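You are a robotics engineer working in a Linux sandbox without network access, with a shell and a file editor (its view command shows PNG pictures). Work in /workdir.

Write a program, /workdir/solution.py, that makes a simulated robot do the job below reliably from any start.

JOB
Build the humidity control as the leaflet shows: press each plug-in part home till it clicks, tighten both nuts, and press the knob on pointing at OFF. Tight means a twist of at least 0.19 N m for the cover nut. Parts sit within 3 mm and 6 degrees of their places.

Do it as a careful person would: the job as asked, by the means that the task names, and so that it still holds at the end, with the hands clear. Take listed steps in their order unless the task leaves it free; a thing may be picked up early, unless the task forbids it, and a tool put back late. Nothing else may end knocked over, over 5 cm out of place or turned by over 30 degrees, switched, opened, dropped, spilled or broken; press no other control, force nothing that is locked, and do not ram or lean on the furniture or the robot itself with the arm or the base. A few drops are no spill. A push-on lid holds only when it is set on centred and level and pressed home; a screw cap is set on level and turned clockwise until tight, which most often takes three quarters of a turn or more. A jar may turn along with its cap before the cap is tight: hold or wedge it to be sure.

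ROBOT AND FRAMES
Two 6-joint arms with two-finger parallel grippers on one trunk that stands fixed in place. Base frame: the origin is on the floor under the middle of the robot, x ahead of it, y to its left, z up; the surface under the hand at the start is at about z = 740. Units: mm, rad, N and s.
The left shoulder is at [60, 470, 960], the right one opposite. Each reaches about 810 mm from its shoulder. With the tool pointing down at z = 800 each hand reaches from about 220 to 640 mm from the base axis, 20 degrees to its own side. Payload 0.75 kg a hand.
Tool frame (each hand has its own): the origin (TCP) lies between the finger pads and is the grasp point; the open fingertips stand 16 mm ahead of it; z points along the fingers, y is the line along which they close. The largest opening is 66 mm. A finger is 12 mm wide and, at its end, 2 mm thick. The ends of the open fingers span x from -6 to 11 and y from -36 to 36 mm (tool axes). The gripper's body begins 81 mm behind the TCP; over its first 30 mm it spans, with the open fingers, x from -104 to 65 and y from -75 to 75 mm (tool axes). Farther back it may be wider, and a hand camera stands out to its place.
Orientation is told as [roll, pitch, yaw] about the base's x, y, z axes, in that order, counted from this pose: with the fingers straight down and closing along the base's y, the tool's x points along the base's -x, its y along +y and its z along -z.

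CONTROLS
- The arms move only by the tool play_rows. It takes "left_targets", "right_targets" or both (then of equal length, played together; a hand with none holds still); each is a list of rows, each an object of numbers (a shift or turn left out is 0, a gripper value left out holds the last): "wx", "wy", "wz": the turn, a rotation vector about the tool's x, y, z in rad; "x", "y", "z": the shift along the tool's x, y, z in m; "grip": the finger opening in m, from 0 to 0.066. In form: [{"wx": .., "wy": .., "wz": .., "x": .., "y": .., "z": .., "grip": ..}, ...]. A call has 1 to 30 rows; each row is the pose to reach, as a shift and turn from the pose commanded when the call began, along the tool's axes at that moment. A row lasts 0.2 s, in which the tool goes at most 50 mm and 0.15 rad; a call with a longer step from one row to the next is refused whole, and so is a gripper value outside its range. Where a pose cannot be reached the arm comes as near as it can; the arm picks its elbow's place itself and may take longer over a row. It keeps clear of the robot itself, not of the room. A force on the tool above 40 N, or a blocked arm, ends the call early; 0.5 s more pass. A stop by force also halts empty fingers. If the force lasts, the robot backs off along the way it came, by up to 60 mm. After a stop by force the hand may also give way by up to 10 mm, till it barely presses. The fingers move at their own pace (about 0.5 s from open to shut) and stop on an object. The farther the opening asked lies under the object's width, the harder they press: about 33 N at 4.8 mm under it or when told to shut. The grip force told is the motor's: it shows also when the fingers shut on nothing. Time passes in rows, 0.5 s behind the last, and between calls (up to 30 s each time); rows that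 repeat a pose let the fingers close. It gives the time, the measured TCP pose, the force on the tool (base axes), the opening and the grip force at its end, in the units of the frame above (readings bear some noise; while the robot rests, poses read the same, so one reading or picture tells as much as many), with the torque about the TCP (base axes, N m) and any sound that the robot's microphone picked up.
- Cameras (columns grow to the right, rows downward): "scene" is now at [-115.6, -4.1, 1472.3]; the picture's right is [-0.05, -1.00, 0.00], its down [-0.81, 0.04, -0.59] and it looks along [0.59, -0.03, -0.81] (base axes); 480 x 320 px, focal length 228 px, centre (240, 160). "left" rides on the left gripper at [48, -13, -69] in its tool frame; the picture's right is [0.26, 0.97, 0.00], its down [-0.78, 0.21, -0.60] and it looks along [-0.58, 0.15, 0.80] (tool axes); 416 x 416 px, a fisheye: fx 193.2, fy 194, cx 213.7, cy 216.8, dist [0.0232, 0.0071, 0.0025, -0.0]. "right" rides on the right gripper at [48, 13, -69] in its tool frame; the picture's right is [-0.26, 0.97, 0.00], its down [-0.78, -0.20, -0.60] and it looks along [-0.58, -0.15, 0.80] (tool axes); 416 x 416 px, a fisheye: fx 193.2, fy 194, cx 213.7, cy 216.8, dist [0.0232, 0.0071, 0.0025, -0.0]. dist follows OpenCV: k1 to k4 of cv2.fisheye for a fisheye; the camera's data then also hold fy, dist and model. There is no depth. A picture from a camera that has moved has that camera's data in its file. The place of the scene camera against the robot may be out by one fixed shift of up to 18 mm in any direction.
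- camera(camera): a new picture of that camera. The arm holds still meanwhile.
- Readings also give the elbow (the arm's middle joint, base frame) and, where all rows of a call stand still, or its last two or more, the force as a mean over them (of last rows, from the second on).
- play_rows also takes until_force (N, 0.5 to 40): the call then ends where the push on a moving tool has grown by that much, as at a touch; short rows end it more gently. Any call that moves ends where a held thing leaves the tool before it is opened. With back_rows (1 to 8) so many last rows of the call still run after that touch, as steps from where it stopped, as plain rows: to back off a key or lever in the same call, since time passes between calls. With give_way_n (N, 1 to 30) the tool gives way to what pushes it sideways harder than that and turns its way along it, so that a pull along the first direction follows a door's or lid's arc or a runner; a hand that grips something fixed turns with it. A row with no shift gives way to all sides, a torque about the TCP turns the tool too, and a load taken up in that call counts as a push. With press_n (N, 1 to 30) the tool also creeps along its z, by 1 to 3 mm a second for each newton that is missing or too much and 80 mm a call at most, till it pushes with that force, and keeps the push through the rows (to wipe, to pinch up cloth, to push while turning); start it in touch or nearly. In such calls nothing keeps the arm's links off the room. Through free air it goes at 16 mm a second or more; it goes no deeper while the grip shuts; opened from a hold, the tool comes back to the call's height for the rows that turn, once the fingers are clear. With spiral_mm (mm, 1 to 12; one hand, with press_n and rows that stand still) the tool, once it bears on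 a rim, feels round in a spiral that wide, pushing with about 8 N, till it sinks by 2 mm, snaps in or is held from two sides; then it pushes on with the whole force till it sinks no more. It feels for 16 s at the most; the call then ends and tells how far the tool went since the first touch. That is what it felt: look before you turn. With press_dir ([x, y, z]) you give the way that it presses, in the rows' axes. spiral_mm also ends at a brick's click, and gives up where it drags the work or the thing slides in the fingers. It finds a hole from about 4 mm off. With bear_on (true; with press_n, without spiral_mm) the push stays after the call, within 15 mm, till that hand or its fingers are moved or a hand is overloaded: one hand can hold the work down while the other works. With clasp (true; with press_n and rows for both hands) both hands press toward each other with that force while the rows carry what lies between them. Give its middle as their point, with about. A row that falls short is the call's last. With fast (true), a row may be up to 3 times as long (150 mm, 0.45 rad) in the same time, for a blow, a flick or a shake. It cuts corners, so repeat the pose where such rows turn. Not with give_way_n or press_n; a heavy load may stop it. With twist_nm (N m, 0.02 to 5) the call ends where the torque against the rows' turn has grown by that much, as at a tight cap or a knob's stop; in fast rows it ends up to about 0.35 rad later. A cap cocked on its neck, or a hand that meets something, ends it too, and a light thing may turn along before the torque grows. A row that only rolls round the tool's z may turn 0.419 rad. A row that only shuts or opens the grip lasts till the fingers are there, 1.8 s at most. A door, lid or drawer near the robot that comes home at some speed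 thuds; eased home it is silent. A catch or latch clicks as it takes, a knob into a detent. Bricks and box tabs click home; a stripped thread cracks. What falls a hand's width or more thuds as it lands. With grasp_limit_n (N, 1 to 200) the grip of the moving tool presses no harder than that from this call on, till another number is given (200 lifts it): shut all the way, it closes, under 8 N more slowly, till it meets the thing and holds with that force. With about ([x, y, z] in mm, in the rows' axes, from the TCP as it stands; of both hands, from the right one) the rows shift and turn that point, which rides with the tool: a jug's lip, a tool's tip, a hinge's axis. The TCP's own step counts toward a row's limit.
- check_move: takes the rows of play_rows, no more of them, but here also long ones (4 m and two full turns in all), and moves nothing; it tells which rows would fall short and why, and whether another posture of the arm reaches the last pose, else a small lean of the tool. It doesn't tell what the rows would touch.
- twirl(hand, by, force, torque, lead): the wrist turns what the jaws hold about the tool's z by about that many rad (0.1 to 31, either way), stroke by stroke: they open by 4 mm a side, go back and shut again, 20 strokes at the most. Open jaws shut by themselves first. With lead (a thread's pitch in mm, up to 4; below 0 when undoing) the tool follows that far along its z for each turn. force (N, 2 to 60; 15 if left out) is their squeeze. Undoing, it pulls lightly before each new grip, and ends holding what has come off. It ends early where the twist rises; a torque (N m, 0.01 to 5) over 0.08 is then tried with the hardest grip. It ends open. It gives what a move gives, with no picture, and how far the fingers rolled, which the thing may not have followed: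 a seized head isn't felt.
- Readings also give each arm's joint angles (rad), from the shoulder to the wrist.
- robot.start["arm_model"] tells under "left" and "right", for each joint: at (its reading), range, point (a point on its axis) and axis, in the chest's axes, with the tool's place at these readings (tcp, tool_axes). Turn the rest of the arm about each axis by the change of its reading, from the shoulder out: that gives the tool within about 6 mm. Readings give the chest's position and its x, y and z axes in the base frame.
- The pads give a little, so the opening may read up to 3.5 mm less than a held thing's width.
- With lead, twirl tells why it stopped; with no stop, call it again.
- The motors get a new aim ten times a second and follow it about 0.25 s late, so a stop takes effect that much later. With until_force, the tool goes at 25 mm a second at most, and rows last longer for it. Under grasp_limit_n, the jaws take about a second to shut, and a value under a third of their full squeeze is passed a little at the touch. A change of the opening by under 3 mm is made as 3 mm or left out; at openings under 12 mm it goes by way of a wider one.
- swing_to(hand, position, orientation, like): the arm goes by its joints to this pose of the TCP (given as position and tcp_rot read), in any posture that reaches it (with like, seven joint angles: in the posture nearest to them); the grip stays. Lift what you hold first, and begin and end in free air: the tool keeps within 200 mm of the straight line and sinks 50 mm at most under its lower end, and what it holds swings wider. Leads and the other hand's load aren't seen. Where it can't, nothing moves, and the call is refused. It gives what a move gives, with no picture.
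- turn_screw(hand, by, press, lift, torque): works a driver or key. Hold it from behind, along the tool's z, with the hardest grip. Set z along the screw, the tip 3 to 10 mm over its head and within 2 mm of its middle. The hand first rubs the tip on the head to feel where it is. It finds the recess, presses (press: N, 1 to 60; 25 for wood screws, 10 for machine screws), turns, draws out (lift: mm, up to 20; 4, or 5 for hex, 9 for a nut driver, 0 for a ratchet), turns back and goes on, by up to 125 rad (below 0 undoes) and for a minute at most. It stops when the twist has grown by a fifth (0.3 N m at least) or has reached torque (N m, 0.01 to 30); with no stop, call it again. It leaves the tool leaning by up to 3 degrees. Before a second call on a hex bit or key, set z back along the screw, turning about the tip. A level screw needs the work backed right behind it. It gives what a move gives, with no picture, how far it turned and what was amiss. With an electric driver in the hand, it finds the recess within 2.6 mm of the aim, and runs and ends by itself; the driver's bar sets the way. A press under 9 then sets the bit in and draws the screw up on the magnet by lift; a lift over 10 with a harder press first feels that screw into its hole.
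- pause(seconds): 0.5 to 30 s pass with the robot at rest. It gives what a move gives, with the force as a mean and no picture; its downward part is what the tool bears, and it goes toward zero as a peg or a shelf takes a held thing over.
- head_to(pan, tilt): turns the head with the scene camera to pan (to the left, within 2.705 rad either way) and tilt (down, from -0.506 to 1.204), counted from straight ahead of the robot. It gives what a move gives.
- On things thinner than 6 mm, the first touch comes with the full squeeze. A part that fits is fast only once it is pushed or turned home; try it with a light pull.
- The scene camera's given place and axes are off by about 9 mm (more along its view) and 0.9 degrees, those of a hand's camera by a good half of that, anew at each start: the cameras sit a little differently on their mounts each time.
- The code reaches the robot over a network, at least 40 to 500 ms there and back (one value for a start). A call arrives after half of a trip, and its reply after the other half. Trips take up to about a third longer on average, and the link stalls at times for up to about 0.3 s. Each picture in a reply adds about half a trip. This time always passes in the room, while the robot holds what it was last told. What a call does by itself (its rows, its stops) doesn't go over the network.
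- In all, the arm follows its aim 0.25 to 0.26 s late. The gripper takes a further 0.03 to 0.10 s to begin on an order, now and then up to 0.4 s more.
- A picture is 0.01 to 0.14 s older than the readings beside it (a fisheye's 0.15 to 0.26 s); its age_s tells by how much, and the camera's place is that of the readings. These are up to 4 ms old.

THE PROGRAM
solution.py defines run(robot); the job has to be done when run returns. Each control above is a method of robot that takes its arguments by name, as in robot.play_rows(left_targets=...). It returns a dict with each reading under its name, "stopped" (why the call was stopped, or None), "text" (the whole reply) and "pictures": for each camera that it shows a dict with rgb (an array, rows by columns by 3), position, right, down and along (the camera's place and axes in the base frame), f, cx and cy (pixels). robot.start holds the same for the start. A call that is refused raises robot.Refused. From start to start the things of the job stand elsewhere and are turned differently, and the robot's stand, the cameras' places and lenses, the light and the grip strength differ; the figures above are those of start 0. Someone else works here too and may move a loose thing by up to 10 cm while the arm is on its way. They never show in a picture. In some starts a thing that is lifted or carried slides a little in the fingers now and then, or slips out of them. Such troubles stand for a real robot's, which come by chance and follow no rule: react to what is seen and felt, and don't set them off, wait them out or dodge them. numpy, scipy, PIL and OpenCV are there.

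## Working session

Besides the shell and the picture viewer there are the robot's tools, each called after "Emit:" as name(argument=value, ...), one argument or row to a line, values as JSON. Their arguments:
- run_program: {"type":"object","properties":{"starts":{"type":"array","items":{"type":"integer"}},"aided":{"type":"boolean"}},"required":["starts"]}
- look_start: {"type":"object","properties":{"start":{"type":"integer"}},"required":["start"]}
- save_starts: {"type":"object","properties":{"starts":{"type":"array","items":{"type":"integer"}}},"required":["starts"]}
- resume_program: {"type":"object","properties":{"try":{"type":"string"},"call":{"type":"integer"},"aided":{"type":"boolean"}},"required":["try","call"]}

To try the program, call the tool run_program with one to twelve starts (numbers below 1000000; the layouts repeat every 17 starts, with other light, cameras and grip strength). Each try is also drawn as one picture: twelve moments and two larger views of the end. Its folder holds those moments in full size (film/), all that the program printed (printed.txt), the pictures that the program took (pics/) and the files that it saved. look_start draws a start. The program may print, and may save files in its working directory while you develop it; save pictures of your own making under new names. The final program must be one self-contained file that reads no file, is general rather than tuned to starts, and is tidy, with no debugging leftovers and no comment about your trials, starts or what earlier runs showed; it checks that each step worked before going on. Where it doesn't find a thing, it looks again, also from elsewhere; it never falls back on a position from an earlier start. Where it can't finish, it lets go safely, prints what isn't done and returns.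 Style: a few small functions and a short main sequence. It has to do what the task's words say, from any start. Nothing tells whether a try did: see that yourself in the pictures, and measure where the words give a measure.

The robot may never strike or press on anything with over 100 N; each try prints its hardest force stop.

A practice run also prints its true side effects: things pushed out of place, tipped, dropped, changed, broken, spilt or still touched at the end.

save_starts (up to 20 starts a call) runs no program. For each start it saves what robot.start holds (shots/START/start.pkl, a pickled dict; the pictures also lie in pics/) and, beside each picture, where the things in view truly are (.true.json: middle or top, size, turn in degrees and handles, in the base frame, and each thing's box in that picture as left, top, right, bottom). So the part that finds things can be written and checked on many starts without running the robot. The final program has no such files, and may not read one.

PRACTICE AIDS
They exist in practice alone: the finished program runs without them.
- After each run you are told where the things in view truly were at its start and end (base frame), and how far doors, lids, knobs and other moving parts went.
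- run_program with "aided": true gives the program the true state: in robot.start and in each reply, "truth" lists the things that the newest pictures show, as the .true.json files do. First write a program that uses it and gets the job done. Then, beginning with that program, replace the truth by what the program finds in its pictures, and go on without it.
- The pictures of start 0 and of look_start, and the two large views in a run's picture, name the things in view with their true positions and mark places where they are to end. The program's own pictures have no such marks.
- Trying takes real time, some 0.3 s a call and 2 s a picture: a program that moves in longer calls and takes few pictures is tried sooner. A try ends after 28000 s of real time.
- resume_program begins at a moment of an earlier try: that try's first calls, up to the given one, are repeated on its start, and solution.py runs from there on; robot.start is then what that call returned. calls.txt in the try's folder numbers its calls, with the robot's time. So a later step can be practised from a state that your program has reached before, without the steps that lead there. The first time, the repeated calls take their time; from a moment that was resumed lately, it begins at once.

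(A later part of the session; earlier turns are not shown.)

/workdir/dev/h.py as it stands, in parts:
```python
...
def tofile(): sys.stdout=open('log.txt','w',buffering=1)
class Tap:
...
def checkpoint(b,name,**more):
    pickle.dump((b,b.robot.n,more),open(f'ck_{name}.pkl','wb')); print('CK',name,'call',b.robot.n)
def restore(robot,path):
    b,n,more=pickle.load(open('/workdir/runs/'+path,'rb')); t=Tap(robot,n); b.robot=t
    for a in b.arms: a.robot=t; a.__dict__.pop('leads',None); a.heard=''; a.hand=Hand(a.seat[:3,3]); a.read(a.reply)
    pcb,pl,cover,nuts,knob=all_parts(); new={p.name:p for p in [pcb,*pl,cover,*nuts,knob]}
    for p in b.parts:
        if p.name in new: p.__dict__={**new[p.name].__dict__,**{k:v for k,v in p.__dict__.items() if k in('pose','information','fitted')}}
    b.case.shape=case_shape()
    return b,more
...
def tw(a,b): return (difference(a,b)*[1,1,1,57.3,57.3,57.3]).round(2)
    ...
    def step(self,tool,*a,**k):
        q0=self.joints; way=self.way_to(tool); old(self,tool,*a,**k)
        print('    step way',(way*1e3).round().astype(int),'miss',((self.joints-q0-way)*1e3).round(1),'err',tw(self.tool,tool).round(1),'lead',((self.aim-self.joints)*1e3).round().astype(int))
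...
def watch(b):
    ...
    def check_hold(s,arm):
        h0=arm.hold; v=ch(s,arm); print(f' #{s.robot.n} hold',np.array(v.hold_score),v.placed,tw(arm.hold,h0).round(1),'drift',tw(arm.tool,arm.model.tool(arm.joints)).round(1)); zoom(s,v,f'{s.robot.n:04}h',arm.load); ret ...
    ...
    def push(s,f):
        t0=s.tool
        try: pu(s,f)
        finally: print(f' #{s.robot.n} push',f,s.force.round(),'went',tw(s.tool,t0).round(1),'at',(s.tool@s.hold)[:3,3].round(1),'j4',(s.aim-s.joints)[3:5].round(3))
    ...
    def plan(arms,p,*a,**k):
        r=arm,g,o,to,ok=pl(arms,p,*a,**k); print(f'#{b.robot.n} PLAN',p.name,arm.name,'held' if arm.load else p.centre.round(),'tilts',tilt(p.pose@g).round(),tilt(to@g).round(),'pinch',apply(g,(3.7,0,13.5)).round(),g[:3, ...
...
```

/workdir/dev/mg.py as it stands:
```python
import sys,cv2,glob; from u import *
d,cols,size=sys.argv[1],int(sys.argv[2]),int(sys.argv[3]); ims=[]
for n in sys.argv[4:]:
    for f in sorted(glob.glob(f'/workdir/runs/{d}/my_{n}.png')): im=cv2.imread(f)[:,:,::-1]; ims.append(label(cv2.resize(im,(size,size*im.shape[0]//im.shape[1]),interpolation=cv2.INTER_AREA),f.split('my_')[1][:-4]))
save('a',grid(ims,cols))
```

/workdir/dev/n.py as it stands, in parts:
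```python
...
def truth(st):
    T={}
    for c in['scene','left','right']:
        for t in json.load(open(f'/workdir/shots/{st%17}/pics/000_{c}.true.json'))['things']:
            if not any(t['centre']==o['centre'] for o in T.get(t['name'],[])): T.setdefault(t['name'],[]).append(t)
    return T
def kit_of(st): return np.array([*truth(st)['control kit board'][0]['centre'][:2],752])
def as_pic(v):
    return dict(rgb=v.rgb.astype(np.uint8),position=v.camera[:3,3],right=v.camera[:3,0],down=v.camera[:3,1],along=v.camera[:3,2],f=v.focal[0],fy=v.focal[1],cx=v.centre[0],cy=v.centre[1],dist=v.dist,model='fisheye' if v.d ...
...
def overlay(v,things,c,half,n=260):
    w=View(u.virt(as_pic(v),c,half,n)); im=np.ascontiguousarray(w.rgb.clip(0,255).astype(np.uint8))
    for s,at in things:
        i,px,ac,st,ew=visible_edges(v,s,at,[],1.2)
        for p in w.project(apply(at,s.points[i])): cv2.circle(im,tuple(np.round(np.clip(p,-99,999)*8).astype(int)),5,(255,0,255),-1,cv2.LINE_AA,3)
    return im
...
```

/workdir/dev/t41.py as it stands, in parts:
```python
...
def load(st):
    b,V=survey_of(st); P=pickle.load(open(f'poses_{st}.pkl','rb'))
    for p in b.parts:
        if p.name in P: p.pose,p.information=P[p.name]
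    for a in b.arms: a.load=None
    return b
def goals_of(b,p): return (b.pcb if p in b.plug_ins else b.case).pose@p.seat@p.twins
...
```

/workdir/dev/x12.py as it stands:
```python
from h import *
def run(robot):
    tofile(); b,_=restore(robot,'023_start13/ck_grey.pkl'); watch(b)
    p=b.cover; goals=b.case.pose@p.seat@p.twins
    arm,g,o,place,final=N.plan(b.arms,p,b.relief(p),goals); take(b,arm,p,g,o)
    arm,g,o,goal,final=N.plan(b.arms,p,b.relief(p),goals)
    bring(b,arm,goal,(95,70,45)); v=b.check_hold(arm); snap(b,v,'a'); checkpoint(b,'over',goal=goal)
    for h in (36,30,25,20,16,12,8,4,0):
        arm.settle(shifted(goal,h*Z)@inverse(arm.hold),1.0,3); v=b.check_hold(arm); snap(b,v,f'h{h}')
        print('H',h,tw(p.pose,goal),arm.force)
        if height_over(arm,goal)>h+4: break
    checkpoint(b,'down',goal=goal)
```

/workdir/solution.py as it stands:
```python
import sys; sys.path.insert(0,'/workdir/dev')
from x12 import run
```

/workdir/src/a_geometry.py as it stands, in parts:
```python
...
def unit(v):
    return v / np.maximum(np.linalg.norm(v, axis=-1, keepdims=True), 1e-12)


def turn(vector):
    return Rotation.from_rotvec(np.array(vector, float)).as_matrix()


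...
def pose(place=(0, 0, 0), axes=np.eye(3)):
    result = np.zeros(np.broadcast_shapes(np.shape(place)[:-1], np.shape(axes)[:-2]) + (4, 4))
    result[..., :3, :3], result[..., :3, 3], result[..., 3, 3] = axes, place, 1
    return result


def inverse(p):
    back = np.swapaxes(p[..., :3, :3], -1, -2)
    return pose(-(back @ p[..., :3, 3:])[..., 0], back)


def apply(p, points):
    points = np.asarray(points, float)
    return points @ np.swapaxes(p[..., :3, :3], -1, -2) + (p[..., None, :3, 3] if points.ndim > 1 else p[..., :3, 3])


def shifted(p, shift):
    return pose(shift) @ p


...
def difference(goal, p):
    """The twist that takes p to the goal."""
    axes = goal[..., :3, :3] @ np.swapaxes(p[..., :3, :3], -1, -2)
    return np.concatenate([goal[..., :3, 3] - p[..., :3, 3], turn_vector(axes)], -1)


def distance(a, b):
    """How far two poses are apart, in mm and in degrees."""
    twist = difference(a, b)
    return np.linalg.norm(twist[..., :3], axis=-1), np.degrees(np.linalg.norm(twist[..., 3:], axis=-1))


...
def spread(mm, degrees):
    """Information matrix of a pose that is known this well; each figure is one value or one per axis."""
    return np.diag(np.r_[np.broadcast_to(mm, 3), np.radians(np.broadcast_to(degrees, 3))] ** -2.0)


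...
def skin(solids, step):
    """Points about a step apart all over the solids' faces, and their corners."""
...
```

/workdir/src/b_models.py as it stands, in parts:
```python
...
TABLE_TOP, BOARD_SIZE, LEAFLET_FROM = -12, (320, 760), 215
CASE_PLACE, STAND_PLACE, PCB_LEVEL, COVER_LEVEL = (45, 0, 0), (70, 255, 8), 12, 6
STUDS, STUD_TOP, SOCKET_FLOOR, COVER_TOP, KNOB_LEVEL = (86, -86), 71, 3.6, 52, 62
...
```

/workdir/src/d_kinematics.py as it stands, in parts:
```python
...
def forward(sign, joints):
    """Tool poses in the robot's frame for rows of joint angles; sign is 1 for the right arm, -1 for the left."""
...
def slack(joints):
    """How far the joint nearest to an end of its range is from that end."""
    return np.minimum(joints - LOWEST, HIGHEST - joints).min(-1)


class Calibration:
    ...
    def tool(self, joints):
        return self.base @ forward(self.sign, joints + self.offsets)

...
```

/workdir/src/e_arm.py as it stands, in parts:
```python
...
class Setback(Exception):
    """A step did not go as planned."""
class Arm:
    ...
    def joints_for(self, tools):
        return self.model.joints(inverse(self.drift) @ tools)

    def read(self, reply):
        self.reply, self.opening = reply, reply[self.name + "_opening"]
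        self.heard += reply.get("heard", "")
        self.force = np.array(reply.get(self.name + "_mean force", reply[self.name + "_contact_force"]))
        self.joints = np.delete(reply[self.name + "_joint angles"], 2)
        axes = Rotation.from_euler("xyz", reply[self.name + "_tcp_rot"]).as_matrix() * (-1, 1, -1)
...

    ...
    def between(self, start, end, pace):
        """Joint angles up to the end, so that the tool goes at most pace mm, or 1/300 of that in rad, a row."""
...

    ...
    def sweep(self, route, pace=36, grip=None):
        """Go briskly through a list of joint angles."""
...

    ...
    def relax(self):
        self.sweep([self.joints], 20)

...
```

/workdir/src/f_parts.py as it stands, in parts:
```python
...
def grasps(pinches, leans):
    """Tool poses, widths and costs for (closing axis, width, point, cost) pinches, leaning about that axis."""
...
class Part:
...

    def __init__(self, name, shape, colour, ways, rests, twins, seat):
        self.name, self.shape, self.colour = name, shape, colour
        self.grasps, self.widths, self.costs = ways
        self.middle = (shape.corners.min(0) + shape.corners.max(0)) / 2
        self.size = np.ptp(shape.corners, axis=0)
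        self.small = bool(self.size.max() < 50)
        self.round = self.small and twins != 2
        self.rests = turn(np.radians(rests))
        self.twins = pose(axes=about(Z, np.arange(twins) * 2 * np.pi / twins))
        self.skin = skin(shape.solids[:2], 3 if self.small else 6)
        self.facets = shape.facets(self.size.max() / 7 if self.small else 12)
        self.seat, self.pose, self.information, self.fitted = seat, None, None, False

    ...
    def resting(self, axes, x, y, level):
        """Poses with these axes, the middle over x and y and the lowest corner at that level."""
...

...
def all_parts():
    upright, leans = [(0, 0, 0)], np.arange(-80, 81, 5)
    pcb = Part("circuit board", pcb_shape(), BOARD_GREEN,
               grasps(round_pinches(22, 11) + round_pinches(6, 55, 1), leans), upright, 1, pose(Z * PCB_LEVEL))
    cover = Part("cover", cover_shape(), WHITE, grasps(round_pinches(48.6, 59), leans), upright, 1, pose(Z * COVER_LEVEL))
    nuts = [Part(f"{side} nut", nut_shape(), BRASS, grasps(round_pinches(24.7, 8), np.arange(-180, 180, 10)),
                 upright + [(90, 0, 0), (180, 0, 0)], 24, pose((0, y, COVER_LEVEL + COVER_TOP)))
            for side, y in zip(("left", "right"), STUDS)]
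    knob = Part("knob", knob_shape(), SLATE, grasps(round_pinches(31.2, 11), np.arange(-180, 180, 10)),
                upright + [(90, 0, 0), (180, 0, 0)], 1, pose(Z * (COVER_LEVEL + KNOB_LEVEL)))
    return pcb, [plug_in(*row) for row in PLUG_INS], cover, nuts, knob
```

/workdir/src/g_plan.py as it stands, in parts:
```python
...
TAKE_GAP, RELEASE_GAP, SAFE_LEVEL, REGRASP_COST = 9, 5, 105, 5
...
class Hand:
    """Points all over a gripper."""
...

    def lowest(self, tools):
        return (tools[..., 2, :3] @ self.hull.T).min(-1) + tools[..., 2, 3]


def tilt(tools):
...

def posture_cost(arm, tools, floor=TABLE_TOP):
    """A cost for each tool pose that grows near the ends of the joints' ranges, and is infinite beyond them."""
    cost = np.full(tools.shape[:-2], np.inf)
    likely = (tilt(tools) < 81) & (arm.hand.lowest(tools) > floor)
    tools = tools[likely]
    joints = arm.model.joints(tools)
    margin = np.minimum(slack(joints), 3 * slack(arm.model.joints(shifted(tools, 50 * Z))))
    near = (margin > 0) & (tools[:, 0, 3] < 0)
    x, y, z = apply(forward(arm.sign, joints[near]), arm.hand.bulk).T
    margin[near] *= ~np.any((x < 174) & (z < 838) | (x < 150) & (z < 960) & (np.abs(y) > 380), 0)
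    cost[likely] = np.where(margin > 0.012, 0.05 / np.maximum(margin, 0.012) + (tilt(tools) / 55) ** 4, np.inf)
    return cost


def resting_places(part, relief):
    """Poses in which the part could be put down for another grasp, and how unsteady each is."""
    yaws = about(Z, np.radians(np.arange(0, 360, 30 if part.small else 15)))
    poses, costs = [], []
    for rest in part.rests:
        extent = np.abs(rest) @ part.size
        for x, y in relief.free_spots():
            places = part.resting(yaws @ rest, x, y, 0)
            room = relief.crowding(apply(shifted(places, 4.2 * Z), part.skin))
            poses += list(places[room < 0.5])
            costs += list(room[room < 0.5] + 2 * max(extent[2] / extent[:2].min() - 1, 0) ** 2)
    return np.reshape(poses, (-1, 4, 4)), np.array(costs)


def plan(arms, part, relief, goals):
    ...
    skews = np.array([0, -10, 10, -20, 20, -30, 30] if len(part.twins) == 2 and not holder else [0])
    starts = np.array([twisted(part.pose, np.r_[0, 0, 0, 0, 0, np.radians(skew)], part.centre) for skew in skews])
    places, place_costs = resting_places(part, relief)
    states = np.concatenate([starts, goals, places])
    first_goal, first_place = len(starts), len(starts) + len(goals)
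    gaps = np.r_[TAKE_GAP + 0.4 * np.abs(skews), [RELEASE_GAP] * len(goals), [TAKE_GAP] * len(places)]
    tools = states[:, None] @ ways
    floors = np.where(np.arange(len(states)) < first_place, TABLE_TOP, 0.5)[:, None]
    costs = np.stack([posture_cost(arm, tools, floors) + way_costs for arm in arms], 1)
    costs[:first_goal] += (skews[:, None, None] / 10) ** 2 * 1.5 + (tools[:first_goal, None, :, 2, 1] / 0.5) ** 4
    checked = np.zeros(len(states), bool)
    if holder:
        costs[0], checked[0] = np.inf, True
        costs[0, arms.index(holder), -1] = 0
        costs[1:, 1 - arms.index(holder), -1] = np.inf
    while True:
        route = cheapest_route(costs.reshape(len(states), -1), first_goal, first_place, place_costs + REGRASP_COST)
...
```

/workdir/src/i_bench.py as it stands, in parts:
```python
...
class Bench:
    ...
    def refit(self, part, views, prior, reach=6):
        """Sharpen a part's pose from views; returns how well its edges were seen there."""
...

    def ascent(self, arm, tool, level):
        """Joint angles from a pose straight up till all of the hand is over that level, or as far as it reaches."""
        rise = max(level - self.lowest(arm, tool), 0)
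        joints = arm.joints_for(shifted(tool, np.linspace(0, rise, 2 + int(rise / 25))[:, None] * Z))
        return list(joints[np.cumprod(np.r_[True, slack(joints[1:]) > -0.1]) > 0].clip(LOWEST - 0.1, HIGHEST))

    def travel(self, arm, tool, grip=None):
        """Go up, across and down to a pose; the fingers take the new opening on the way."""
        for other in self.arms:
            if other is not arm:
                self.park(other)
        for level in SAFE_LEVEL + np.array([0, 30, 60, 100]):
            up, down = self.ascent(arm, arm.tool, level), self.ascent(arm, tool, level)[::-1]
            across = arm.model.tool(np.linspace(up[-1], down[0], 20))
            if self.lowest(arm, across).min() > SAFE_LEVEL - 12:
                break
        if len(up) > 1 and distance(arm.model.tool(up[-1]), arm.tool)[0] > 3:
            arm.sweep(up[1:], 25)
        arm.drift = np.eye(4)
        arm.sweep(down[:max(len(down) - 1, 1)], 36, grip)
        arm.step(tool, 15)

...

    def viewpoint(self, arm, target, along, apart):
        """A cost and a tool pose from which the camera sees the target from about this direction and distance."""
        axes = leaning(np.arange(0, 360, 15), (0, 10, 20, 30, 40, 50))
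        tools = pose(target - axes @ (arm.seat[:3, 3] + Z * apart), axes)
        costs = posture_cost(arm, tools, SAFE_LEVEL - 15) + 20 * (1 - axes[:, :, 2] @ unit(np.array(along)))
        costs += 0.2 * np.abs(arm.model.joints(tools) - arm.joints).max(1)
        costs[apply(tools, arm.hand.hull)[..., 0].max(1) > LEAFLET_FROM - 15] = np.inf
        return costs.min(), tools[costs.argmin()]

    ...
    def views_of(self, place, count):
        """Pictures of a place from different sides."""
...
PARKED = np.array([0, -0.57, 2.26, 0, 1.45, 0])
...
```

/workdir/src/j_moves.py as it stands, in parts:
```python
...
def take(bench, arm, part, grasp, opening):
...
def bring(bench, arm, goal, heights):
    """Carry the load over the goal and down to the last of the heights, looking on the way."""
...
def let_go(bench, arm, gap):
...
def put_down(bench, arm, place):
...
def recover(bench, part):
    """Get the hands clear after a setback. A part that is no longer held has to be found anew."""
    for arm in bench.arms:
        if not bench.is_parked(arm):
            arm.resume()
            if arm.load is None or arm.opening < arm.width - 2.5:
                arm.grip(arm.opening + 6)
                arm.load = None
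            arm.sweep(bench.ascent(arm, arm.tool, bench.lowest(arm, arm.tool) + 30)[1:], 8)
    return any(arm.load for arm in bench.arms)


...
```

View /workdir/v/a.png

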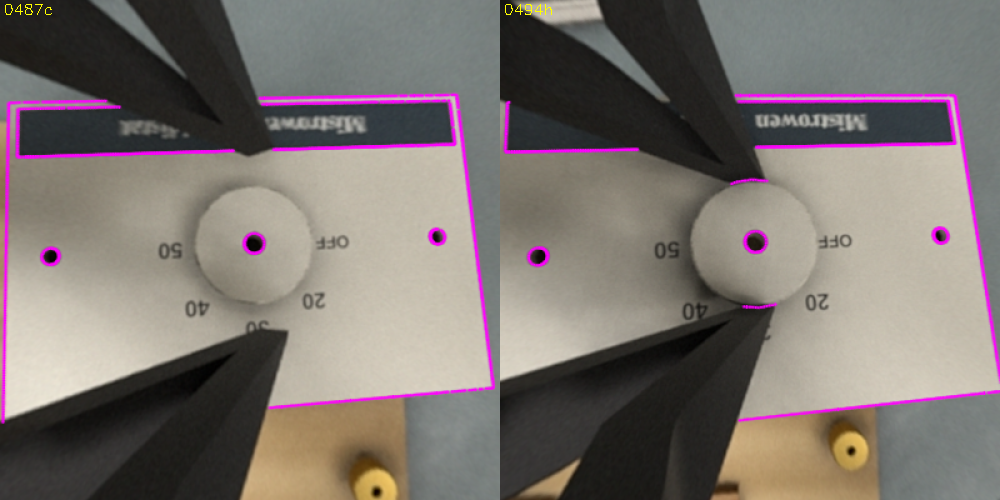

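```bash
cd /workdir; cat dev/t41.py; python - <<'EOF'
def sub(f,a,b):
    s=open(f).read(); assert a in s,(f,a); open(f,'w').write(s.replace(a,b,1))
s=open('src/i_bench.py').read()
a=s.index('    def travel(self'); b=s.index('    def viewpoint(')
s=s[:a]+'''    def crossing(self, arm, start, end):
        """Joint angles between two postures, with the arm raised and drawn in as far as it takes to clear the work."""
        joints = np.array([start] + arm.between(start, end, 30))
        for _ in range(60):
            outline = self.outline(arm, arm.model.tool(joints))
            joints[:, 1] -= 0.02 * (outline[..., 2].min(1) < SAFE_LEVEL - 10)
            joints[:, 2] += 0.02 * ((outline[..., 0] - 0.2 * outline[..., 2]).max(1) > LEAFLET_FROM - 25)
        return list(joints)

    def level_crossing(self, arm, tool):
        """Joint angles that carry a large load to a pose without tipping it."""
        start, relief, routes = arm.tool @ arm.hold, self.relief(), []
        twist, share = difference(tool @ arm.hold, start), np.linspace(0, 1, 21)[1:, None]
        inward = unit(apply(arm.model.base, (60, -470 * arm.sign, 752)) - start[:3, 3])
        long_way = twist[3:] - 2 * np.pi * unit(twist[3:])
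        for spin, bow, rise, lag in itertools.product((twist[3:], long_way), (0, 50, 100, 150), (0, 25, 50, 75), (1, 2)):
            places = start[:3, 3] + share ** lag * twist[:3] + np.sqrt(4 * share * (1 - share)) * (bow * inward + rise * Z)
            loads = pose(places, turn(share * spin) @ start[:3, :3])
            joints = arm.joints_for(loads @ inverse(arm.hold))
            if np.abs(np.diff([arm.joints, *joints], axis=0)).max() < 0.8 and tilt(loads @ pose(axes=turn(X * np.pi))).max() < 15:
                room = np.minimum(slack(joints) + 0.08, 0.3) * ~near_body(arm, joints)
                crowding = relief.crowding(apply(loads, arm.load.skin[::3]))
                routes.append((np.sum(0.2 / np.maximum(room, 1e-9) + 10 * crowding) + (bow + rise) / 50, list(joints)))
        cost, route = min(routes, key=lambda option: option[0], default=(np.inf, None))
        if cost > 1000:
            raise Setback(f"no way was found to carry the {arm.load.name}")
        return route

    def travel(self, arm, tool, grip=None):
        """Go up, across and down to a pose; the fingers take the new opening on the way."""
        for other in self.arms:
            if other is not arm:
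                self.park(other)
        if arm.load and not arm.load.small:
            arm.sweep(self.level_crossing(arm, tool), 25)
        else:
            up, down = self.ascent(arm, arm.tool, SAFE_LEVEL), self.ascent(arm, tool, SAFE_LEVEL)[::-1]
            if distance(arm.model.tool(up[-1]), arm.tool)[0] > 3:
                arm.sweep(up[1:], 25)
            arm.sweep(self.crossing(arm, up[-1], down[0]) + down[1:-1], 36, grip)
        arm.drift = np.eye(4)
        arm.step(tool, 15)

    def is_parked(self, arm):
        return np.abs(arm.joints - PARKED).max() < 0.1

    def park(self, arm):
        if not self.is_parked(arm):
            up = self.ascent(arm, arm.tool, SAFE_LEVEL + 30)
            arm.sweep(up[1:] + self.crossing(arm, up[-1], PARKED))

'''+s[b:]
a=s.index('    def lowest(self'); b=s.index('    def ascent(')
s=s[:a]+'''    def outline(self, arm, tools):
        """The outermost points of the hand and its load."""
        return apply(tools, np.vstack([arm.hand.hull] + ([apply(arm.hold, arm.load.shape.corners)] if arm.load else [])))

'''+s[b:]
s=s.replace("rise = max(level - self.lowest(arm, tool), 0)","rise = max(level - self.outline(arm, tool)[:, 2].min(), 0)")
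open('src/i_bench.py','w').write(s)
sub('src/j_moves.py',"bench.lowest(arm, arm.tool) + 30","bench.outline(arm, arm.tool)[:, 2].min() + 30")
s=open('src/g_plan.py').read()
a=s.index('def posture_cost('); b=s.index('def resting_places(')
s=s[:a]+'''def near_body(arm, joints):
    """Whether the hand would meet the beam in front of the robot, or the foot of an arm."""
    x, y, z = apply(forward(arm.sign, joints), arm.hand.bulk).T
    return np.any((x < 174) & (z < 838) | (x < 150) & (z < 960) & (np.abs(y) > 380), 0)


def posture_cost(arm, tools, floor=TABLE_TOP, rise=50):
    """A cost for each tool pose, and the way up from it, that grows near the ends of the joints' ranges."""
    cost = np.full(tools.shape[:-2], np.inf)
    likely = (tilt(tools) < 81) & (arm.hand.lowest(tools) > floor)
    tools, rise = tools[likely], np.broadcast_to(rise, cost.shape)[likely]
    joints = arm.model.joints(tools)
    margin = np.minimum(slack(joints), 3 * slack(arm.model.joints(shifted(tools, rise[:, None] * Z))))
    near = (margin > 0) & (tools[:, 0, 3] < 0)
    margin[near] *= ~near_body(arm, joints[near])
    cost[likely] = np.where(margin > 0.012, 0.05 / np.maximum(margin, 0.012) + (tilt(tools) / 55) ** 4, np.inf)
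    return cost


'''+s[b:]
s=s.replace('''    costs = np.stack([posture_cost(arm, tools, floors) + way_costs''','''    rises = np.r_[[45] * len(starts), [part.rise] * len(goals), [45] * len(places)][:, None]
    costs = np.stack([posture_cost(arm, tools, floors, rises) + way_costs''')
open('src/g_plan.py','w').write(s)
sub('src/f_parts.py','rests, twins, seat):\n        self.name, self.shape, self.colour = name, shape, colour','rests, twins, seat, rise=45):\n        self.name, self.shape, self.colour, self.rise = name, shape, colour, rise')
sub('src/f_parts.py','pose(Z * PCB_LEVEL))','pose(Z * PCB_LEVEL), 70)')
sub('src/f_parts.py','pose(Z * COVER_LEVEL))','pose(Z * COVER_LEVEL), 90)')
EOF
grep -h "kit board" truth_all.txt | head -3; cd dev; python -c "
from h import *
for s in range(17):
    T=truth(s); print(s,kit_of(s),(np.array(T['control cover'][0]['centre'])-kit_of(s)),T['control cover'][0]['yaw'],T['control cover'][0]['tilt'])"
```

```text
from h import *
def load(st):
    b,V=survey_of(st); P=pickle.load(open(f'poses_{st}.pkl','rb'))
    for p in b.parts:
        if p.name in P: p.pose,p.information=P[p.name]
    for a in b.arms: a.load=None
    return b
def goals_of(b,p): return (b.pcb if p in b.plug_ins else b.case).pose@p.seat@p.twins
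def job(st):
    cv2.setNumThreads(1); b=load(st); out=f'{st}: '; t=time.time()
    for p in b.parts[1:]:
        G=goals_of(b,p); s=''; worst=0
        for k in range(5):
            try: r=b.relief(p); arm,g,o,to,ok=plan(b.arms,p,r,G)
            except Setback: s+=' NONE'; worst=99; break
            c=[posture_cost(arm,(x@g)[None])[0] for x in(p.pose,to)]+[r.crowding(apply(x@g,arm.hand.cloud(o-d))) for x,d in((p.pose,0),(to,4*ok))]
            worst=max(worst,max(c[:2])/2,max(c[2:])/2.5); s+=f' {arm.name[0]}{tilt(p.pose@g):.0f}>{tilt(to@g):.0f}({",".join("%.0f"%x for x in c)})'; p.pose=to
            if ok: break
        p.pose=G[0]
        if worst>1.01 or k>1: out+=p.name+s+'; '
        elif k: out+=p.name[:3]+'+ '
    return out+f'{time.time()-t:.0f}s'
if __name__=='__main__':
    from multiprocessing import Pool
    for o in Pool(2).imap(job,[int(a) for a in sys.argv[1:]] or range(17)): print(o)
   control kit board [470.0, 40.0, 750.0] [760.0, 320.0, 20.0] -90.0 0 [740.0, 760.0]
   control kit board [470.0, -10.0, 750.0] [760.0, 320.0, 20.0] -90.0 0 [740.0, 760.0]
   control kit board [520.0, -60.0, 750.0] [760.0, 320.0, 20.0] -90.0 0 [740.0, 760.0]
0 [470.  40. 752.] [ 129. -330.   29.] 6.0 5
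1 [470. -10. 752.] [  90. -335.   30.] 4.0 5
2 [520. -60. 752.] [  37. -236.   31.] -90.0 0
3 [520. -10. 752.] [  70. -255.   31.] -90.0 0
4 [470. -60. 752.] [  70. -255.   31.] -90.0 0
5 [520. -10. 752.] [  93. -356.   30.] 160.0 5
6 [470.  40. 752.] [  94. -285.   31.] 88.0 0
7 [520.  40. 752.] [ 100. -280.   31.] 86.0 0
8 [470. -60. 752.] [  56. -331.   31.] 94.0 0
9 [470.  40. 752.] [  85. -268.   31.] 2.0 0
10 [470. -10. 752.] [  59. -379.   31.] 91.0 0
11 [520. -10. 752.] [  70. -255.   31.] -90.0 0
12 [470.  40. 752.] [  70. -255.   31.] -90.0 0
13 [470.  40. 752.] [  77. -281.   31.] 93.0 0
14 [470.  40. 752.] [  86. -330.   31.] -64.0 0
15 [ 520. -110.  752.] [  70. -255.   31.] -90.0 0
16 [470. -60. 752.] [  96. -263.   31.] 86.0 0
```

```bash
cd /workdir/dev; cat > t46.py <<'EOF'
from t41 import *
def fresh(b):
    for a in b.arms: a.hand=Hand(a.seat[:3,3]); a.drift=np.eye(4)
    pcb,pl,cover,nuts,knob=all_parts(); new={p.name:p for p in [pcb,*pl,cover,*nuts,knob]}
    for p in b.parts:
        if p.name in new: p.__dict__={**new[p.name].__dict__,**{k:v for k,v in p.__dict__.items() if k in('pose','information','fitted')}}
def job(st):
    cv2.setNumThreads(1); b=load(st); out=f'{st}: '; t=time.time()
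    for p in [b.pcb,*b.plug_ins,b.cover]:
        G=goals_of(b,p); s=''
        for k in range(5*(not p.small)):
            try:
                r=b.relief(p); arm,g,o,to,ok=plan(b.arms,p,r,G)
                c=[posture_cost(arm,(x@g)[None])[0] for x in(p.pose,to)]
                s+=f' {arm.name[0]}{tilt(p.pose@g):.0f}>{tilt(to@g):.0f}({",".join("%.1f"%x for x in c)}) turn {distance(p.pose,to)[1]:.0f}'+('' if ok else f' at {to[:2,3].round()}')
                arm.load,arm.hold=p,inverse(g); arm.joints=arm.joints_for(shifted(p.pose@g,32*Z))
                R=b.level_crossing(arm,shifted(to,(p.rise if ok else 25)*Z)@g); L=arm.model.tool(np.array(R))@arm.hold
                s+=f' slack {slack(np.array(R)).min():.2f} z {L[:,2,3].max():.0f} dq {np.abs(np.diff(R,axis=0)).max():.2f}'
            except Setback as e: s+=f' NONE {e}'; break
            finally:
                for a in b.arms: a.load=None
            p.pose=to
            if ok: break
        p.pose=G[0]
        if s: out+=p.name[:5]+s+'; '
    return out+f'{time.time()-t:.0f}s'
if __name__=='__main__':
    from multiprocessing import Pool
    for o in Pool(2).imap(job,[int(a) for a in sys.argv[1:]] or range(17)): print(o)
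EOF
export OMP_NUM_THREADS=1 OPENBLAS_NUM_THREADS=1; sed -i 's/^    for a in b.arms: a.robot=t; a.__dict__.pop(.leads.,None); a.heard=..; a.hand=Hand(a.seat\[:3,3\]); a.read(a.reply)/    for a in b.arms: a.robot=t; a.heard=""; a.hand=Hand(a.seat[:3,3]); a.force=np.zeros(3)/' h.py; python -u t46.py
```

```text
0: circu l20>20(0.1,0.2) turn 0 slack 0.36 z 89 dq 0.11; cover r39>35(1.3,0.5) turn 96 slack 0.12 z 99 dq 0.54; 2s
1: circu l25>25(0.2,0.3) turn 0 slack 0.20 z 89 dq 0.15; cover r25>20(0.2,0.2) turn 94 slack 0.29 z 99 dq 0.29; 2s
2: circu l45>45(0.6,0.9) turn 0 slack 0.19 z 89 dq 0.18; cover r25>25(0.1,0.2) turn 0 slack 0.31 z 123 dq 0.07; 1s
3: circu l35>35(0.4,0.6) turn 0 slack 0.20 z 89 dq 0.16; cover r30>30(0.2,0.4) turn 0 slack 0.04 z 114 dq 0.21; 2s
4: circu l35>35(0.3,0.7) turn 0 slack 0.19 z 89 dq 0.18; cover r15>15(0.1,0.2) turn 0 slack 0.30 z 124 dq 0.06; 2s
5: circu l35>35(0.4,0.7) turn 0 slack 0.19 z 89 dq 0.16; cover r26>30(0.2,0.3) turn 110 slack 0.19 z 98 dq 0.50; 2s
6: circu l20>20(0.1,0.2) turn 0 slack 0.28 z 89 dq 0.10; cover r15>15(0.1,0.1) turn 92 at [  40. -260.] slack 0.44 z 30 dq 0.27 r30>30(0.2,0.3) turn 90 slack 0.23 z 105 dq 0.11; 3s
7: circu l30>30(0.2,0.3) turn 0 slack 0.31 z 89 dq 0.10; cover r20>20(0.1,0.1) turn 79 at [  50. -220.] slack 0.29 z 28 dq 0.31 r40>40(0.5,0.6) turn 105 slack 0.01 z 96 dq 0.63; 2s
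8: circu l35>35(0.4,0.6) turn 0 slack 0.21 z 89 dq 0.17; cover r15>15(0.1,0.2) turn 176 slack 0.35 z 105 dq 0.21; 2s
9: circu l20>20(0.1,0.2) turn 0 slack 0.28 z 89 dq 0.11; cover r30>30(0.3,0.3) turn 92 slack 0.26 z 98 dq 0.45; 2s
10: circu l25>25(0.2,0.3) turn 0 slack 0.26 z 89 dq 0.14; cover r20>20(0.1,0.2) turn 179 slack 0.21 z 100 dq 0.25; 2s
11: circu l35>35(0.4,0.7) turn 0 slack 0.18 z 89 dq 0.17; cover r30>30(0.2,0.4) turn 0 slack 0.15 z 114 dq 0.16; 1s
12: circu l20>20(0.1,0.2) turn 0 slack 0.37 z 89 dq 0.10; cover r30>30(0.2,0.3) turn 0 slack 0.18 z 114 dq 0.14; 2s
13: circu l15>15(0.1,0.2) turn 0 slack 0.27 z 89 dq 0.12; cover r40>40(1.8,0.6) turn 176 slack 0.15 z 101 dq 0.38; 2s
14: circu l20>20(0.1,0.2) turn 0 slack 0.27 z 89 dq 0.11; cover r30>30(0.2,0.3) turn 26 slack 0.23 z 105 dq 0.10; 2s
15: circu l60>60(1.6,2.5) turn 0 slack 0.13 z 130 dq 0.15; cover r20>20(0.1,0.2) turn 0 slack 0.42 z 123 dq 0.05; 1s
16: circu l30>30(0.3,0.6) turn 0 slack 0.19 z 89 dq 0.19; cover r15>15(0.2,0.2) turn 176 slack 0.27 z 103 dq 0.22; 2s
```

```bash
cd /workdir; python - <<'EOF'
def sub(f,a,b):
    s=open(f).read(); assert a in s,(f,a); open(f,'w').write(s.replace(a,b,1))
sub('src/i_bench.py','''            if np.abs(np.diff([arm.joints, *joints], axis=0)).max() < 0.8 and''','''            steps = np.diff([arm.joints, *joints], axis=0)
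            if np.abs(steps).max() < 0.8 and''')
sub('src/i_bench.py','''                routes.append((np.sum(0.2 / np.maximum(room, 1e-9) + 10 * crowding) + (bow + rise) / 50, list(joints)))
''','''                cost = np.sum(0.2 / np.maximum(room, 1e-9) + 10 * crowding) + 5 * np.sum(steps ** 2) + (bow + rise) / 50
                routes.append((cost, list(joints)))
''')
EOF
sed -i 's/(95,70,45)/(92,70,45)/' dev/x12.py
```

```text
(no output)
```

Emit:
resume_program(
  try="023_start13",
  call=482,
)

```text
start 13: the program ran to its end; ended at 884 s after 63 calls; force stops 0; side effects: hs cover is still touched; picture: runs/025_start13/film.png
truly, at the start (base frame, mm): circuit board middle [540.0, 295.0, 796.0], turned -90.0 degrees; control cover middle [547.0, -241.0, 783.0], turned 93.0 degrees; plug-in relay middle [296.0, 361.0, 756.0], turned -180.0 degrees; plug-in relay middle [325.0, 274.0, 763.0], turned 114.0 degrees; purple fuse middle [405.0, 180.0, 756.0], turned -110.0 degrees; red fuse middle [340.0, 121.0, 756.0], turned 169.0 degrees; humidity sensor middle [382.0, 61.0, 759.0], turned -163.0 degrees; green terminal plug middle [300.0, -150.0, 754.0], turned -65.0 degrees; orange terminal plug middle [324.0, -16.0, 758.0], turned -48.0 degrees; blue terminal plug middle [348.0, -242.0, 758.0], turned 19.0 degrees; grey terminal plug middle [312.0, -82.0, 758.0], turned 128.0 degrees; cover nut middle [413.0, -313.0, 758.0], turned 94.0 degrees; cover nut middle [327.0, -310.0, 758.0], turned 58.0 degrees; control knob middle [388.0, 12.0, 762.0], turned -21.0 degrees; control kit board middle [470.0, 40.0, 750.0], turned -90.0 degrees; control case middle [515.0, 40.0, 787.0], turned -90.0 degrees
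truly, at the end (base frame, mm): circuit board middle [516.0, 41.0, 800.0], turned -90.0 degrees; control cover middle [515.0, 40.0, 791.0], turned -90.0 degrees; plug-in relay middle [551.0, -12.0, 786.0], turned 91.0 degrees; plug-in relay middle [551.0, 36.0, 786.0], turned 89.0 degrees; red fuse middle [514.0, 70.0, 780.0], turned 90.0 degrees; humidity sensor middle [511.0, -7.0, 784.0], turned 90.0 degrees; green terminal plug middle [473.0, 101.0, 781.0], turned 88.0 degrees; orange terminal plug middle [472.0, 61.0, 782.0], turned 90.0 degrees; blue terminal plug middle [472.0, 21.0, 782.0], turned 88.0 degrees; grey terminal plug middle [472.0, -19.0, 782.0], turned 89.0 degrees; cover nut middle [327.0, -310.0, 758.0], turned 58.0 degrees; control knob middle [388.0, 12.0, 762.0], turned -21.0 degrees; control case middle [516.0, 40.0, 787.0], turned -90.0 degrees; control kit board middle [470.0, 40.0, 750.0], turned -90.0 degrees; humidity control leaflet middle [799.0, 59.0, 873.0], turned -79.0 degrees
```

```bash
cd /workdir/runs/025_start13; cat log.txt | cut -c1-170 | head -120; tail -3 printed.txt; ls my*
```

```text
#482 PLAN cover right [  77. -281.   31.] tilts 40.0 40.0 pinch [-0.  0. 59.] [-1.  0. -0.] cam up -0.6 o 58 True
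 #487 confirm cover 0.87 False [-0.3  0.  -1.  -0.   0.4 -0.2]
 #492 settled in 2 [-0.2  0.2 -1.   0.1 -0.   0.4]
 #493 grip [0] 47.5 moved [2.5 1.1 7.1]
 #496 hold [0.23 0.78] False [-3.8  0.  -8.3  0.   0.9  0.3] drift [-0.  0. -0. -0.  0. -0.]
#496 PLAN cover right held tilts 39.0 40.0 pinch [-0.  0. 56.] [-1. -0. -0.] cam up -0.6 o 56 True
 #500 hold [0.72 0.72] False [ 0.3 -0.1 -0.3 -0.1  0.2 -0.2] drift [ 0.  0.  0. -0.  0. -0.]
 #503 settled in 3 [ 1.1 -2.3 -6.  -1.   0.1  0.4]
 #504 hold [0.74 0.73] False [-0.5  0.3  0.8  0.  -0.3  0.4] drift [ 0.  0. -0. -0. -0. -0.]
 #507 settled in 3 [-0.9 -0.3 -4.8 -0.6  0.4  0.3]
 #510 settled in 3 [ 0.  -0.3  0.4 -0.4 -0.2  0. ]
 #511 hold [0.73 0.73] False [ 0.1 -0.  -0.2 -0.   0.  -0.1] drift [ 0.  0.  0. -0.  0.  0.]
CK over call 511
 #514 settled in 3 [ 0.8 -0.2 -2.3  0.   0.3 -0.2]
 #515 hold [0.76 0.76] False [-0.  -0.1 -0.1  0.1 -0.  -0. ] drift [ 0.  0.  0. -0. -0. -0.]
H 36 [ 0.84 -0.27 32.97  0.19  0.26 -0.24] [10.9  8.4 -4. ]
 #518 settled in 3 [ 0.2 -1.  -2.8 -0.4  0.3 -0. ]
 #519 hold [0.79 0.79] False [ 0.1 -0.  -0.1  0.   0.1 -0.1] drift [0. 0. 0. 0. 0. 0.]
H 30 [ 0.25 -1.97 26.9  -0.29  0.26  0.05] [ 8.1  7.1 -4.1]
 #522 settled in 3 [-0.6  1.   0.7 -0.2  0.2  0.1]
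 #523 hold [0.78 0.78] False [ 0. -0. -0. -0.  0. -0.] drift [ 0.  0.  0.  0. -0.  0.]
H 25 [-0.95  0.25 25.08 -0.03  0.38  0.13] [ 7.   5.3 -2.5]
 #526 settled in 3 [-1.6 -1.4 -7.1 -0.7  0.4  0.1]
 #527 hold [0.77 0.77] False [-0.3  0.   0.3 -0.  -0.3  0. ] drift [-0.1 -0.1 -0.9  0.2  0.1 -0. ]
H 20 [-1.91 -1.98 11.63 -0.02  0.58  0.09] [ 7.4  4.8 -4.9]
 #530 settled in 3 [-1.2 -0.4 -3.2 -0.2  0.2  0.1]
 #531 hold [0.77 0.77] False [-0.2  0.   0.2  0.  -0.2 -0. ] drift [ 0.   0.  -0.2  0.1 -0.1  0.1]
H 16 [-1.41 -0.46 13.28  0.07  0.15  0.24] [10.1  6.9 -3.9]
 #532 settled in 1 [-0.1  0.  -0.6  0.  -0.2 -0.1]
 #533 hold [0.79 0.79] False [ 0. -0. -0.  0. -0.  0.] drift [ 0.3 -0.1  0.5  0.3 -0.1  0.2]
H 12 [ 0.28 -0.37 11.64  0.3   0.02 -0.06] [-4.3 -3.7 -0.8]
 #536 settled in 3 [-0.3 -0.9 -5.3 -0.2  0.   0. ]
 #537 hold [0.74 0.74] False [-0.1  0.2  0.2 -0.2 -0.   0.1] drift [-1.  -0.3 -0.5  0.2 -0.  -0.2]
H 8 [-1.57 -1.67  1.23 -0.23  0.32 -0.36] [11.1  8.5 -5.7]
 #540 settled in 3 [-0.5 -0.7 -3.2 -0.1 -0.  -0.2]
 #541 hold [0.73 0.73] False [-0.1 -0.   0.   0.  -0.2 -0. ] drift [-1.1 -0.  -0.4  0.2 -0.2 -0.1]
H 4 [-0.22 -0.74  0.54  0.22 -0.04 -0.17] [-2.6 -2.2 -4.2]
 #544 settled in 3 [-0.9 -0.8  0.7 -0.4 -0.   0.1]
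 #545 hold [0.73 0.72] False [-0.5  0.   0.4  0.  -0.6  0. ] drift [-1.1 -0.2 -0.   0.1 -0.2 -0.2]
H 0 [-0.69 -1.1   1.03  0.22  0.11  0.05] [-8.1 -5.9  0.7]
CK down call 545
my_0487c.png
my_0496h.png
my_0500h.png
my_0504h.png
my_0511h.png
my_0515h.png
my_0519h.png
my_0523h.png
my_0527h.png
my_0531h.png
my_0533h.png
my_0537h.png
my_0541h.png
my_0545h.png
my_a.png
my_h0.png
my_h12.png
my_h16.png
my_h20.png
my_h25.png
my_h30.png
my_h36.png
my_h4.png
my_h8.png
```

```bash
cd /workdir/dev; python mg.py 025_start13 3 520 0487c 0496h a h25 h12 h0
```

```text
(no output)
```

View /workdir/v/a.png

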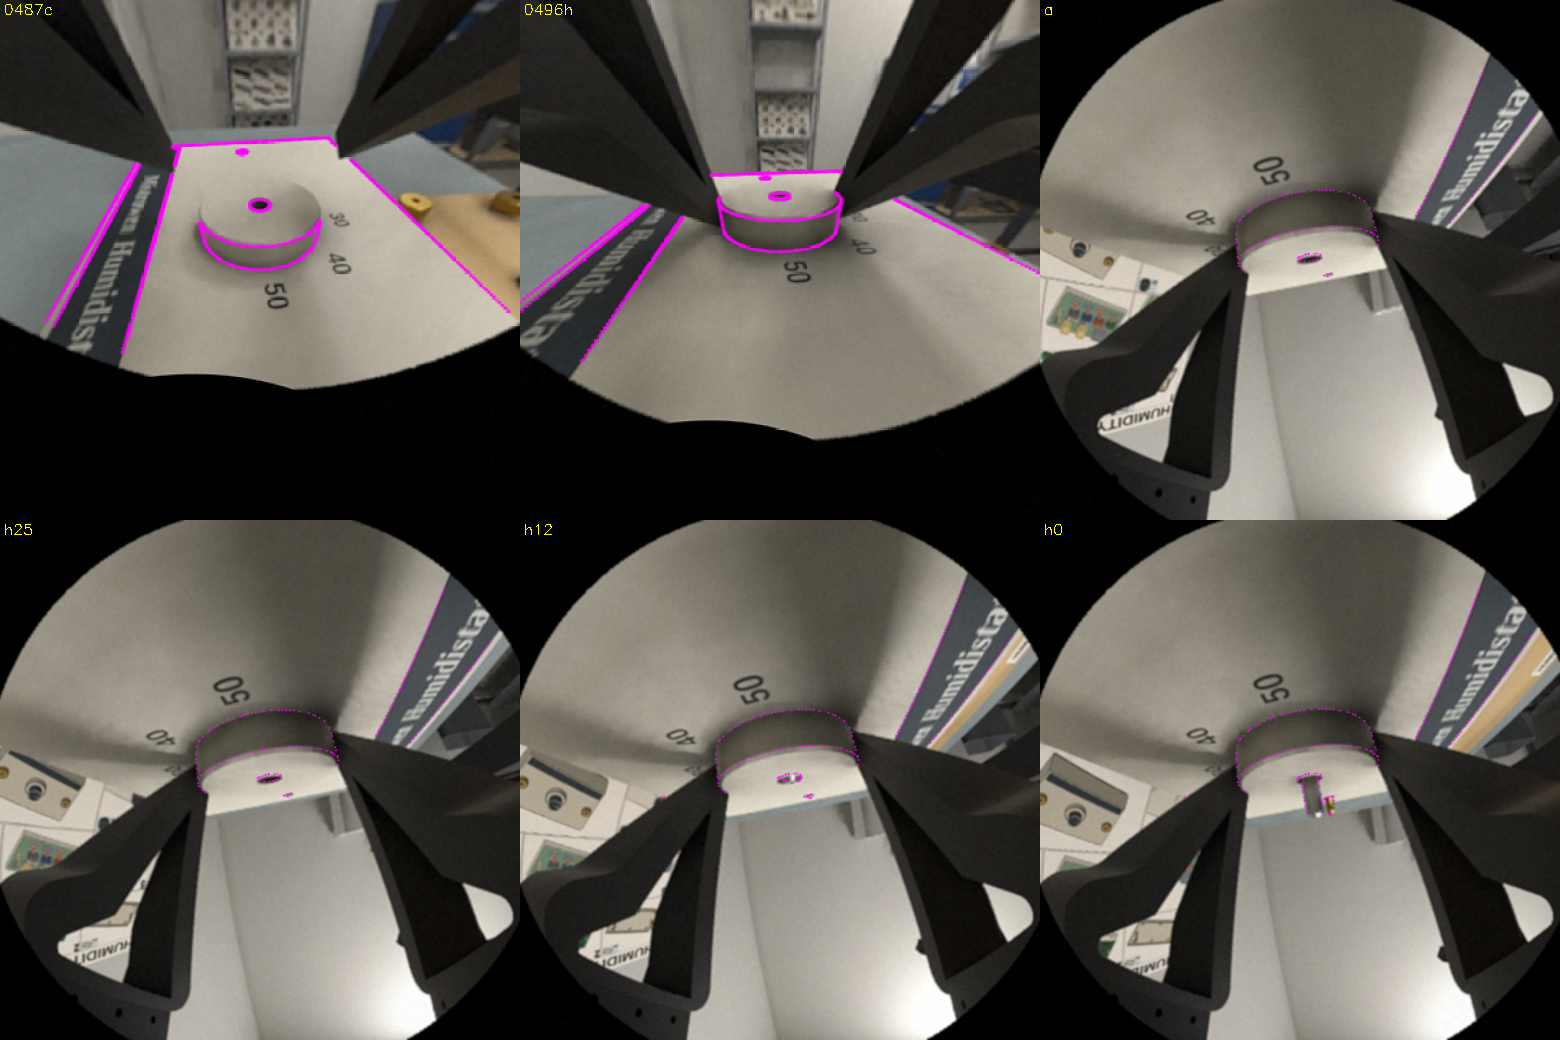

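```bash
cd /workdir; sed -i 's/COVER_LEVEL = (45, 0, 0), (70, 255, 8), 12, 6/COVER_LEVEL = (45, 0, 0), (70, 255, 8), 12, 8/' src/b_models.py; cat > dev/x13.py <<'EOF'
from h import *
def run(robot):
    tofile(); b,m=restore(robot,'025_start13/ck_down.pkl'); watch(b); arm=b.arms[1]
    arm.push(6); arm.relax(); let_go(b,arm,8); b.cover.pose=b.case.pose@b.cover.seat; b.cover.fitted=True
    V=[]
    for y in(86,0,-86):
        V+=b.views_of(np.array([45,y,60.]),2)
    pickle.dump([as_pic(v) for v in V],open('V.pkl','wb'))
    p0=b.cover.pose; print(b.refit(b.cover,V,spread(2,1)),tw(b.cover.pose,p0))
    for i,v in enumerate(V): cv2.imwrite(f'my_v{i}.png',overlay(v,[(b.case.shape,b.case.pose),(b.pcb.shape,b.pcb.pose)],np.array([45,(86,0,-86)[i//2],70.]),22,400)[:,:,::-1])
    checkpoint(b,'cover')
    p=b.nuts[0]; G=shifted(b.case.pose@p.seat,13*Z)@p.twins
    import n
    for k in range(4):
        arms=b.arms if k==0 else b.arms[:1]
        if k==0:
            arm,g,o,place,final=N.plan(b.arms,p,b.relief(p),p.resting(np.eye(3)[None],-100,0,0)@p.twins); take(b,arm,p,g,o)
            arm,g,o,place,final=N.plan(b.arms,p,b.relief(p),p.resting(np.eye(3)[None],-60,0,0)@p.twins); put_down(b,arm,place)
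        else:
            keep=tilt(p.grasps)<1; p.grasps,p.widths,p.costs=p.grasps[keep],p.widths[keep],p.costs[keep]
            arm,g,o,place,final=N.plan(arms,p,b.relief(p),G); take(b,arm,p,g,o)
            arm,g,o,place,final=N.plan(b.arms,p,b.relief(p),G); bring(b,arm,place,(25,12,5)); b.check_hold(arm); break
    checkpoint(b,'nutover',place=place)
EOF
sed -i 's/from x[0-9]* import/from x13 import/' solution.py
```

```text
(no output)
```

Emit:
resume_program(
  try="025_start13",
  call=545,
)

```text
start 13: the program ran to its end; ended at 1037 s after 84 calls; force stops 0; side effects: hs nut0 is still touched; picture: runs/026_start13/film.png
truly, at the start (base frame, mm): circuit board middle [540.0, 295.0, 796.0], turned -90.0 degrees; control cover middle [547.0, -241.0, 783.0], turned 93.0 degrees; plug-in relay middle [296.0, 361.0, 756.0], turned -180.0 degrees; plug-in relay middle [325.0, 274.0, 763.0], turned 114.0 degrees; purple fuse middle [405.0, 180.0, 756.0], turned -110.0 degrees; red fuse middle [340.0, 121.0, 756.0], turned 169.0 degrees; humidity sensor middle [382.0, 61.0, 759.0], turned -163.0 degrees; green terminal plug middle [300.0, -150.0, 754.0], turned -65.0 degrees; orange terminal plug middle [324.0, -16.0, 758.0], turned -48.0 degrees; blue terminal plug middle [348.0, -242.0, 758.0], turned 19.0 degrees; grey terminal plug middle [312.0, -82.0, 758.0], turned 128.0 degrees; cover nut middle [413.0, -313.0, 758.0], turned 94.0 degrees; cover nut middle [327.0, -310.0, 758.0], turned 58.0 degrees; control knob middle [388.0, 12.0, 762.0], turned -21.0 degrees; control kit board middle [470.0, 40.0, 750.0], turned -90.0 degrees; control case middle [515.0, 40.0, 787.0], turned -90.0 degrees
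truly, at the end (base frame, mm): circuit board middle [516.0, 41.0, 800.0], turned -90.0 degrees; control cover middle [516.0, 40.0, 791.0], turned -90.0 degrees; cover nut middle [515.0, 125.0, 839.0], turned 81.0 degrees; cover nut middle [327.0, -310.0, 758.0], turned 58.0 degrees; control knob middle [388.0, 12.0, 762.0], turned -21.0 degrees; control case middle [516.0, 40.0, 787.0], turned -90.0 degrees; control kit board middle [470.0, 40.0, 750.0], turned -90.0 degrees; humidity control leaflet middle [799.0, 59.0, 873.0], turned -79.0 degrees
```

```bash
cd /workdir/runs/026_start13; cat log.txt | grep -v settled| cut -c1-170 | head -60; tail -3 printed.txt; cd ../../dev; python mg.py 026_start13 4 400 v0 v1 v2 v3 v4 v5 $(ls ../runs/026_start13/my_0*h.png | tail -2 | sed 's/.*my_//;s/.png//')
```

```text
 #546 push 6 [-3. -1.  6.] went [-0.2  0.9 -0.5  0.1  0.1 -0.2] at [44.2  0.1  6.5] j4 [-0.01  0.  ]
 #548 grip [56.5] 56.6 moved [ 0.5  0.7 -1.2]
0.9031071729568865 [ 0.19 -0.04 -0.51 -0.08 -0.13 -0.03]
CK cover call 573
#573 PLAN left nut right [ -57. -353.    7.] tilts 20.0 20.0 pinch [0. 0. 8.] [-1.  -0.3 -0. ] cam up 0.3 o 34 True
 #576 confirm left nut 0.8 True [-0.2 -0.1  0.5 -0.1 -0.   0. ]
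 #585 grip [0] 23.8 moved [-0.  -0.3  0. ]
 #588 hold [0.7  0.71] True [-0.6 -0.4  0.8 -1.1  2.7 -0.4] drift [-0.6 -0.2 -0.8 -0.1  0.2 -0.1]
#588 PLAN left nut right held tilts 20.0 17.0 pinch [-0. -2.  8.] [-1.  -0.3 -0. ] cam up 0.3 o 33 True
 #593 hold [0.46 0.39] True [-0.4  0.  -0.3  1.2 -4.9  0.5] drift [-0.4 -0.   0.8  0.1 -0.1  0.1]
 #597 hold [0.45 0.52] True [ 0.2 -0.2  1.  -0.6  4.8 -0.4] drift [-0.2 -0.  -0.4  0.1  0.1  0.1]
 #601 grip [33.8] 33.7 moved [ 0.1  0.  -0.1]
 #605 confirm left nut 0.49 True [ 0.5  0.1  0.   0.2  0.  -1.4]
#605 PLAN left nut left [-60.  -1.   6.] tilts 0.0 0.0 pinch [ 0. -0.  8.] [ 1. -0. -0.] cam up -0.0 o 34 True
 #610 confirm left nut 0.66 True [ 0.9 -0.2 -0.1 -0.3  0.6 -0.6]
 #615 grip [0] 22.3 moved [-0.1  0.2 -0.2]
 #618 hold [0.64 0.64] True [-1.   0.1  0.3 -1.1 -0.6  0. ] drift [-0.6  0.  -0.6 -0.1 -0.1  0.1]
#618 PLAN left nut left held tilts 1.0 1.0 pinch [0. 1. 8.] [ 1. -0. -0.] cam up 0.0 o 31 True
 #622 hold [0.83 0.83] True [ 0.1  0.  -0.7  1.2  1.6  0. ] drift [-0.4 -0.2  1.8 -0.1 -0.1  0. ]
 #625 hold [0.79 0.8 ] True [ 0.1 -0.1  0.1  0.2  0.4 -0. ] drift [-0.2  0.2 -1.3 -0.1 -0.2  0. ]
 #629 hold [0.79 0.8 ] True [-0.  -0.   0.   0.2 -0.2  0. ] drift [-0.6 -0.2 -0.5 -0.1 -0.1  0. ]
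CK nutover call 629
```

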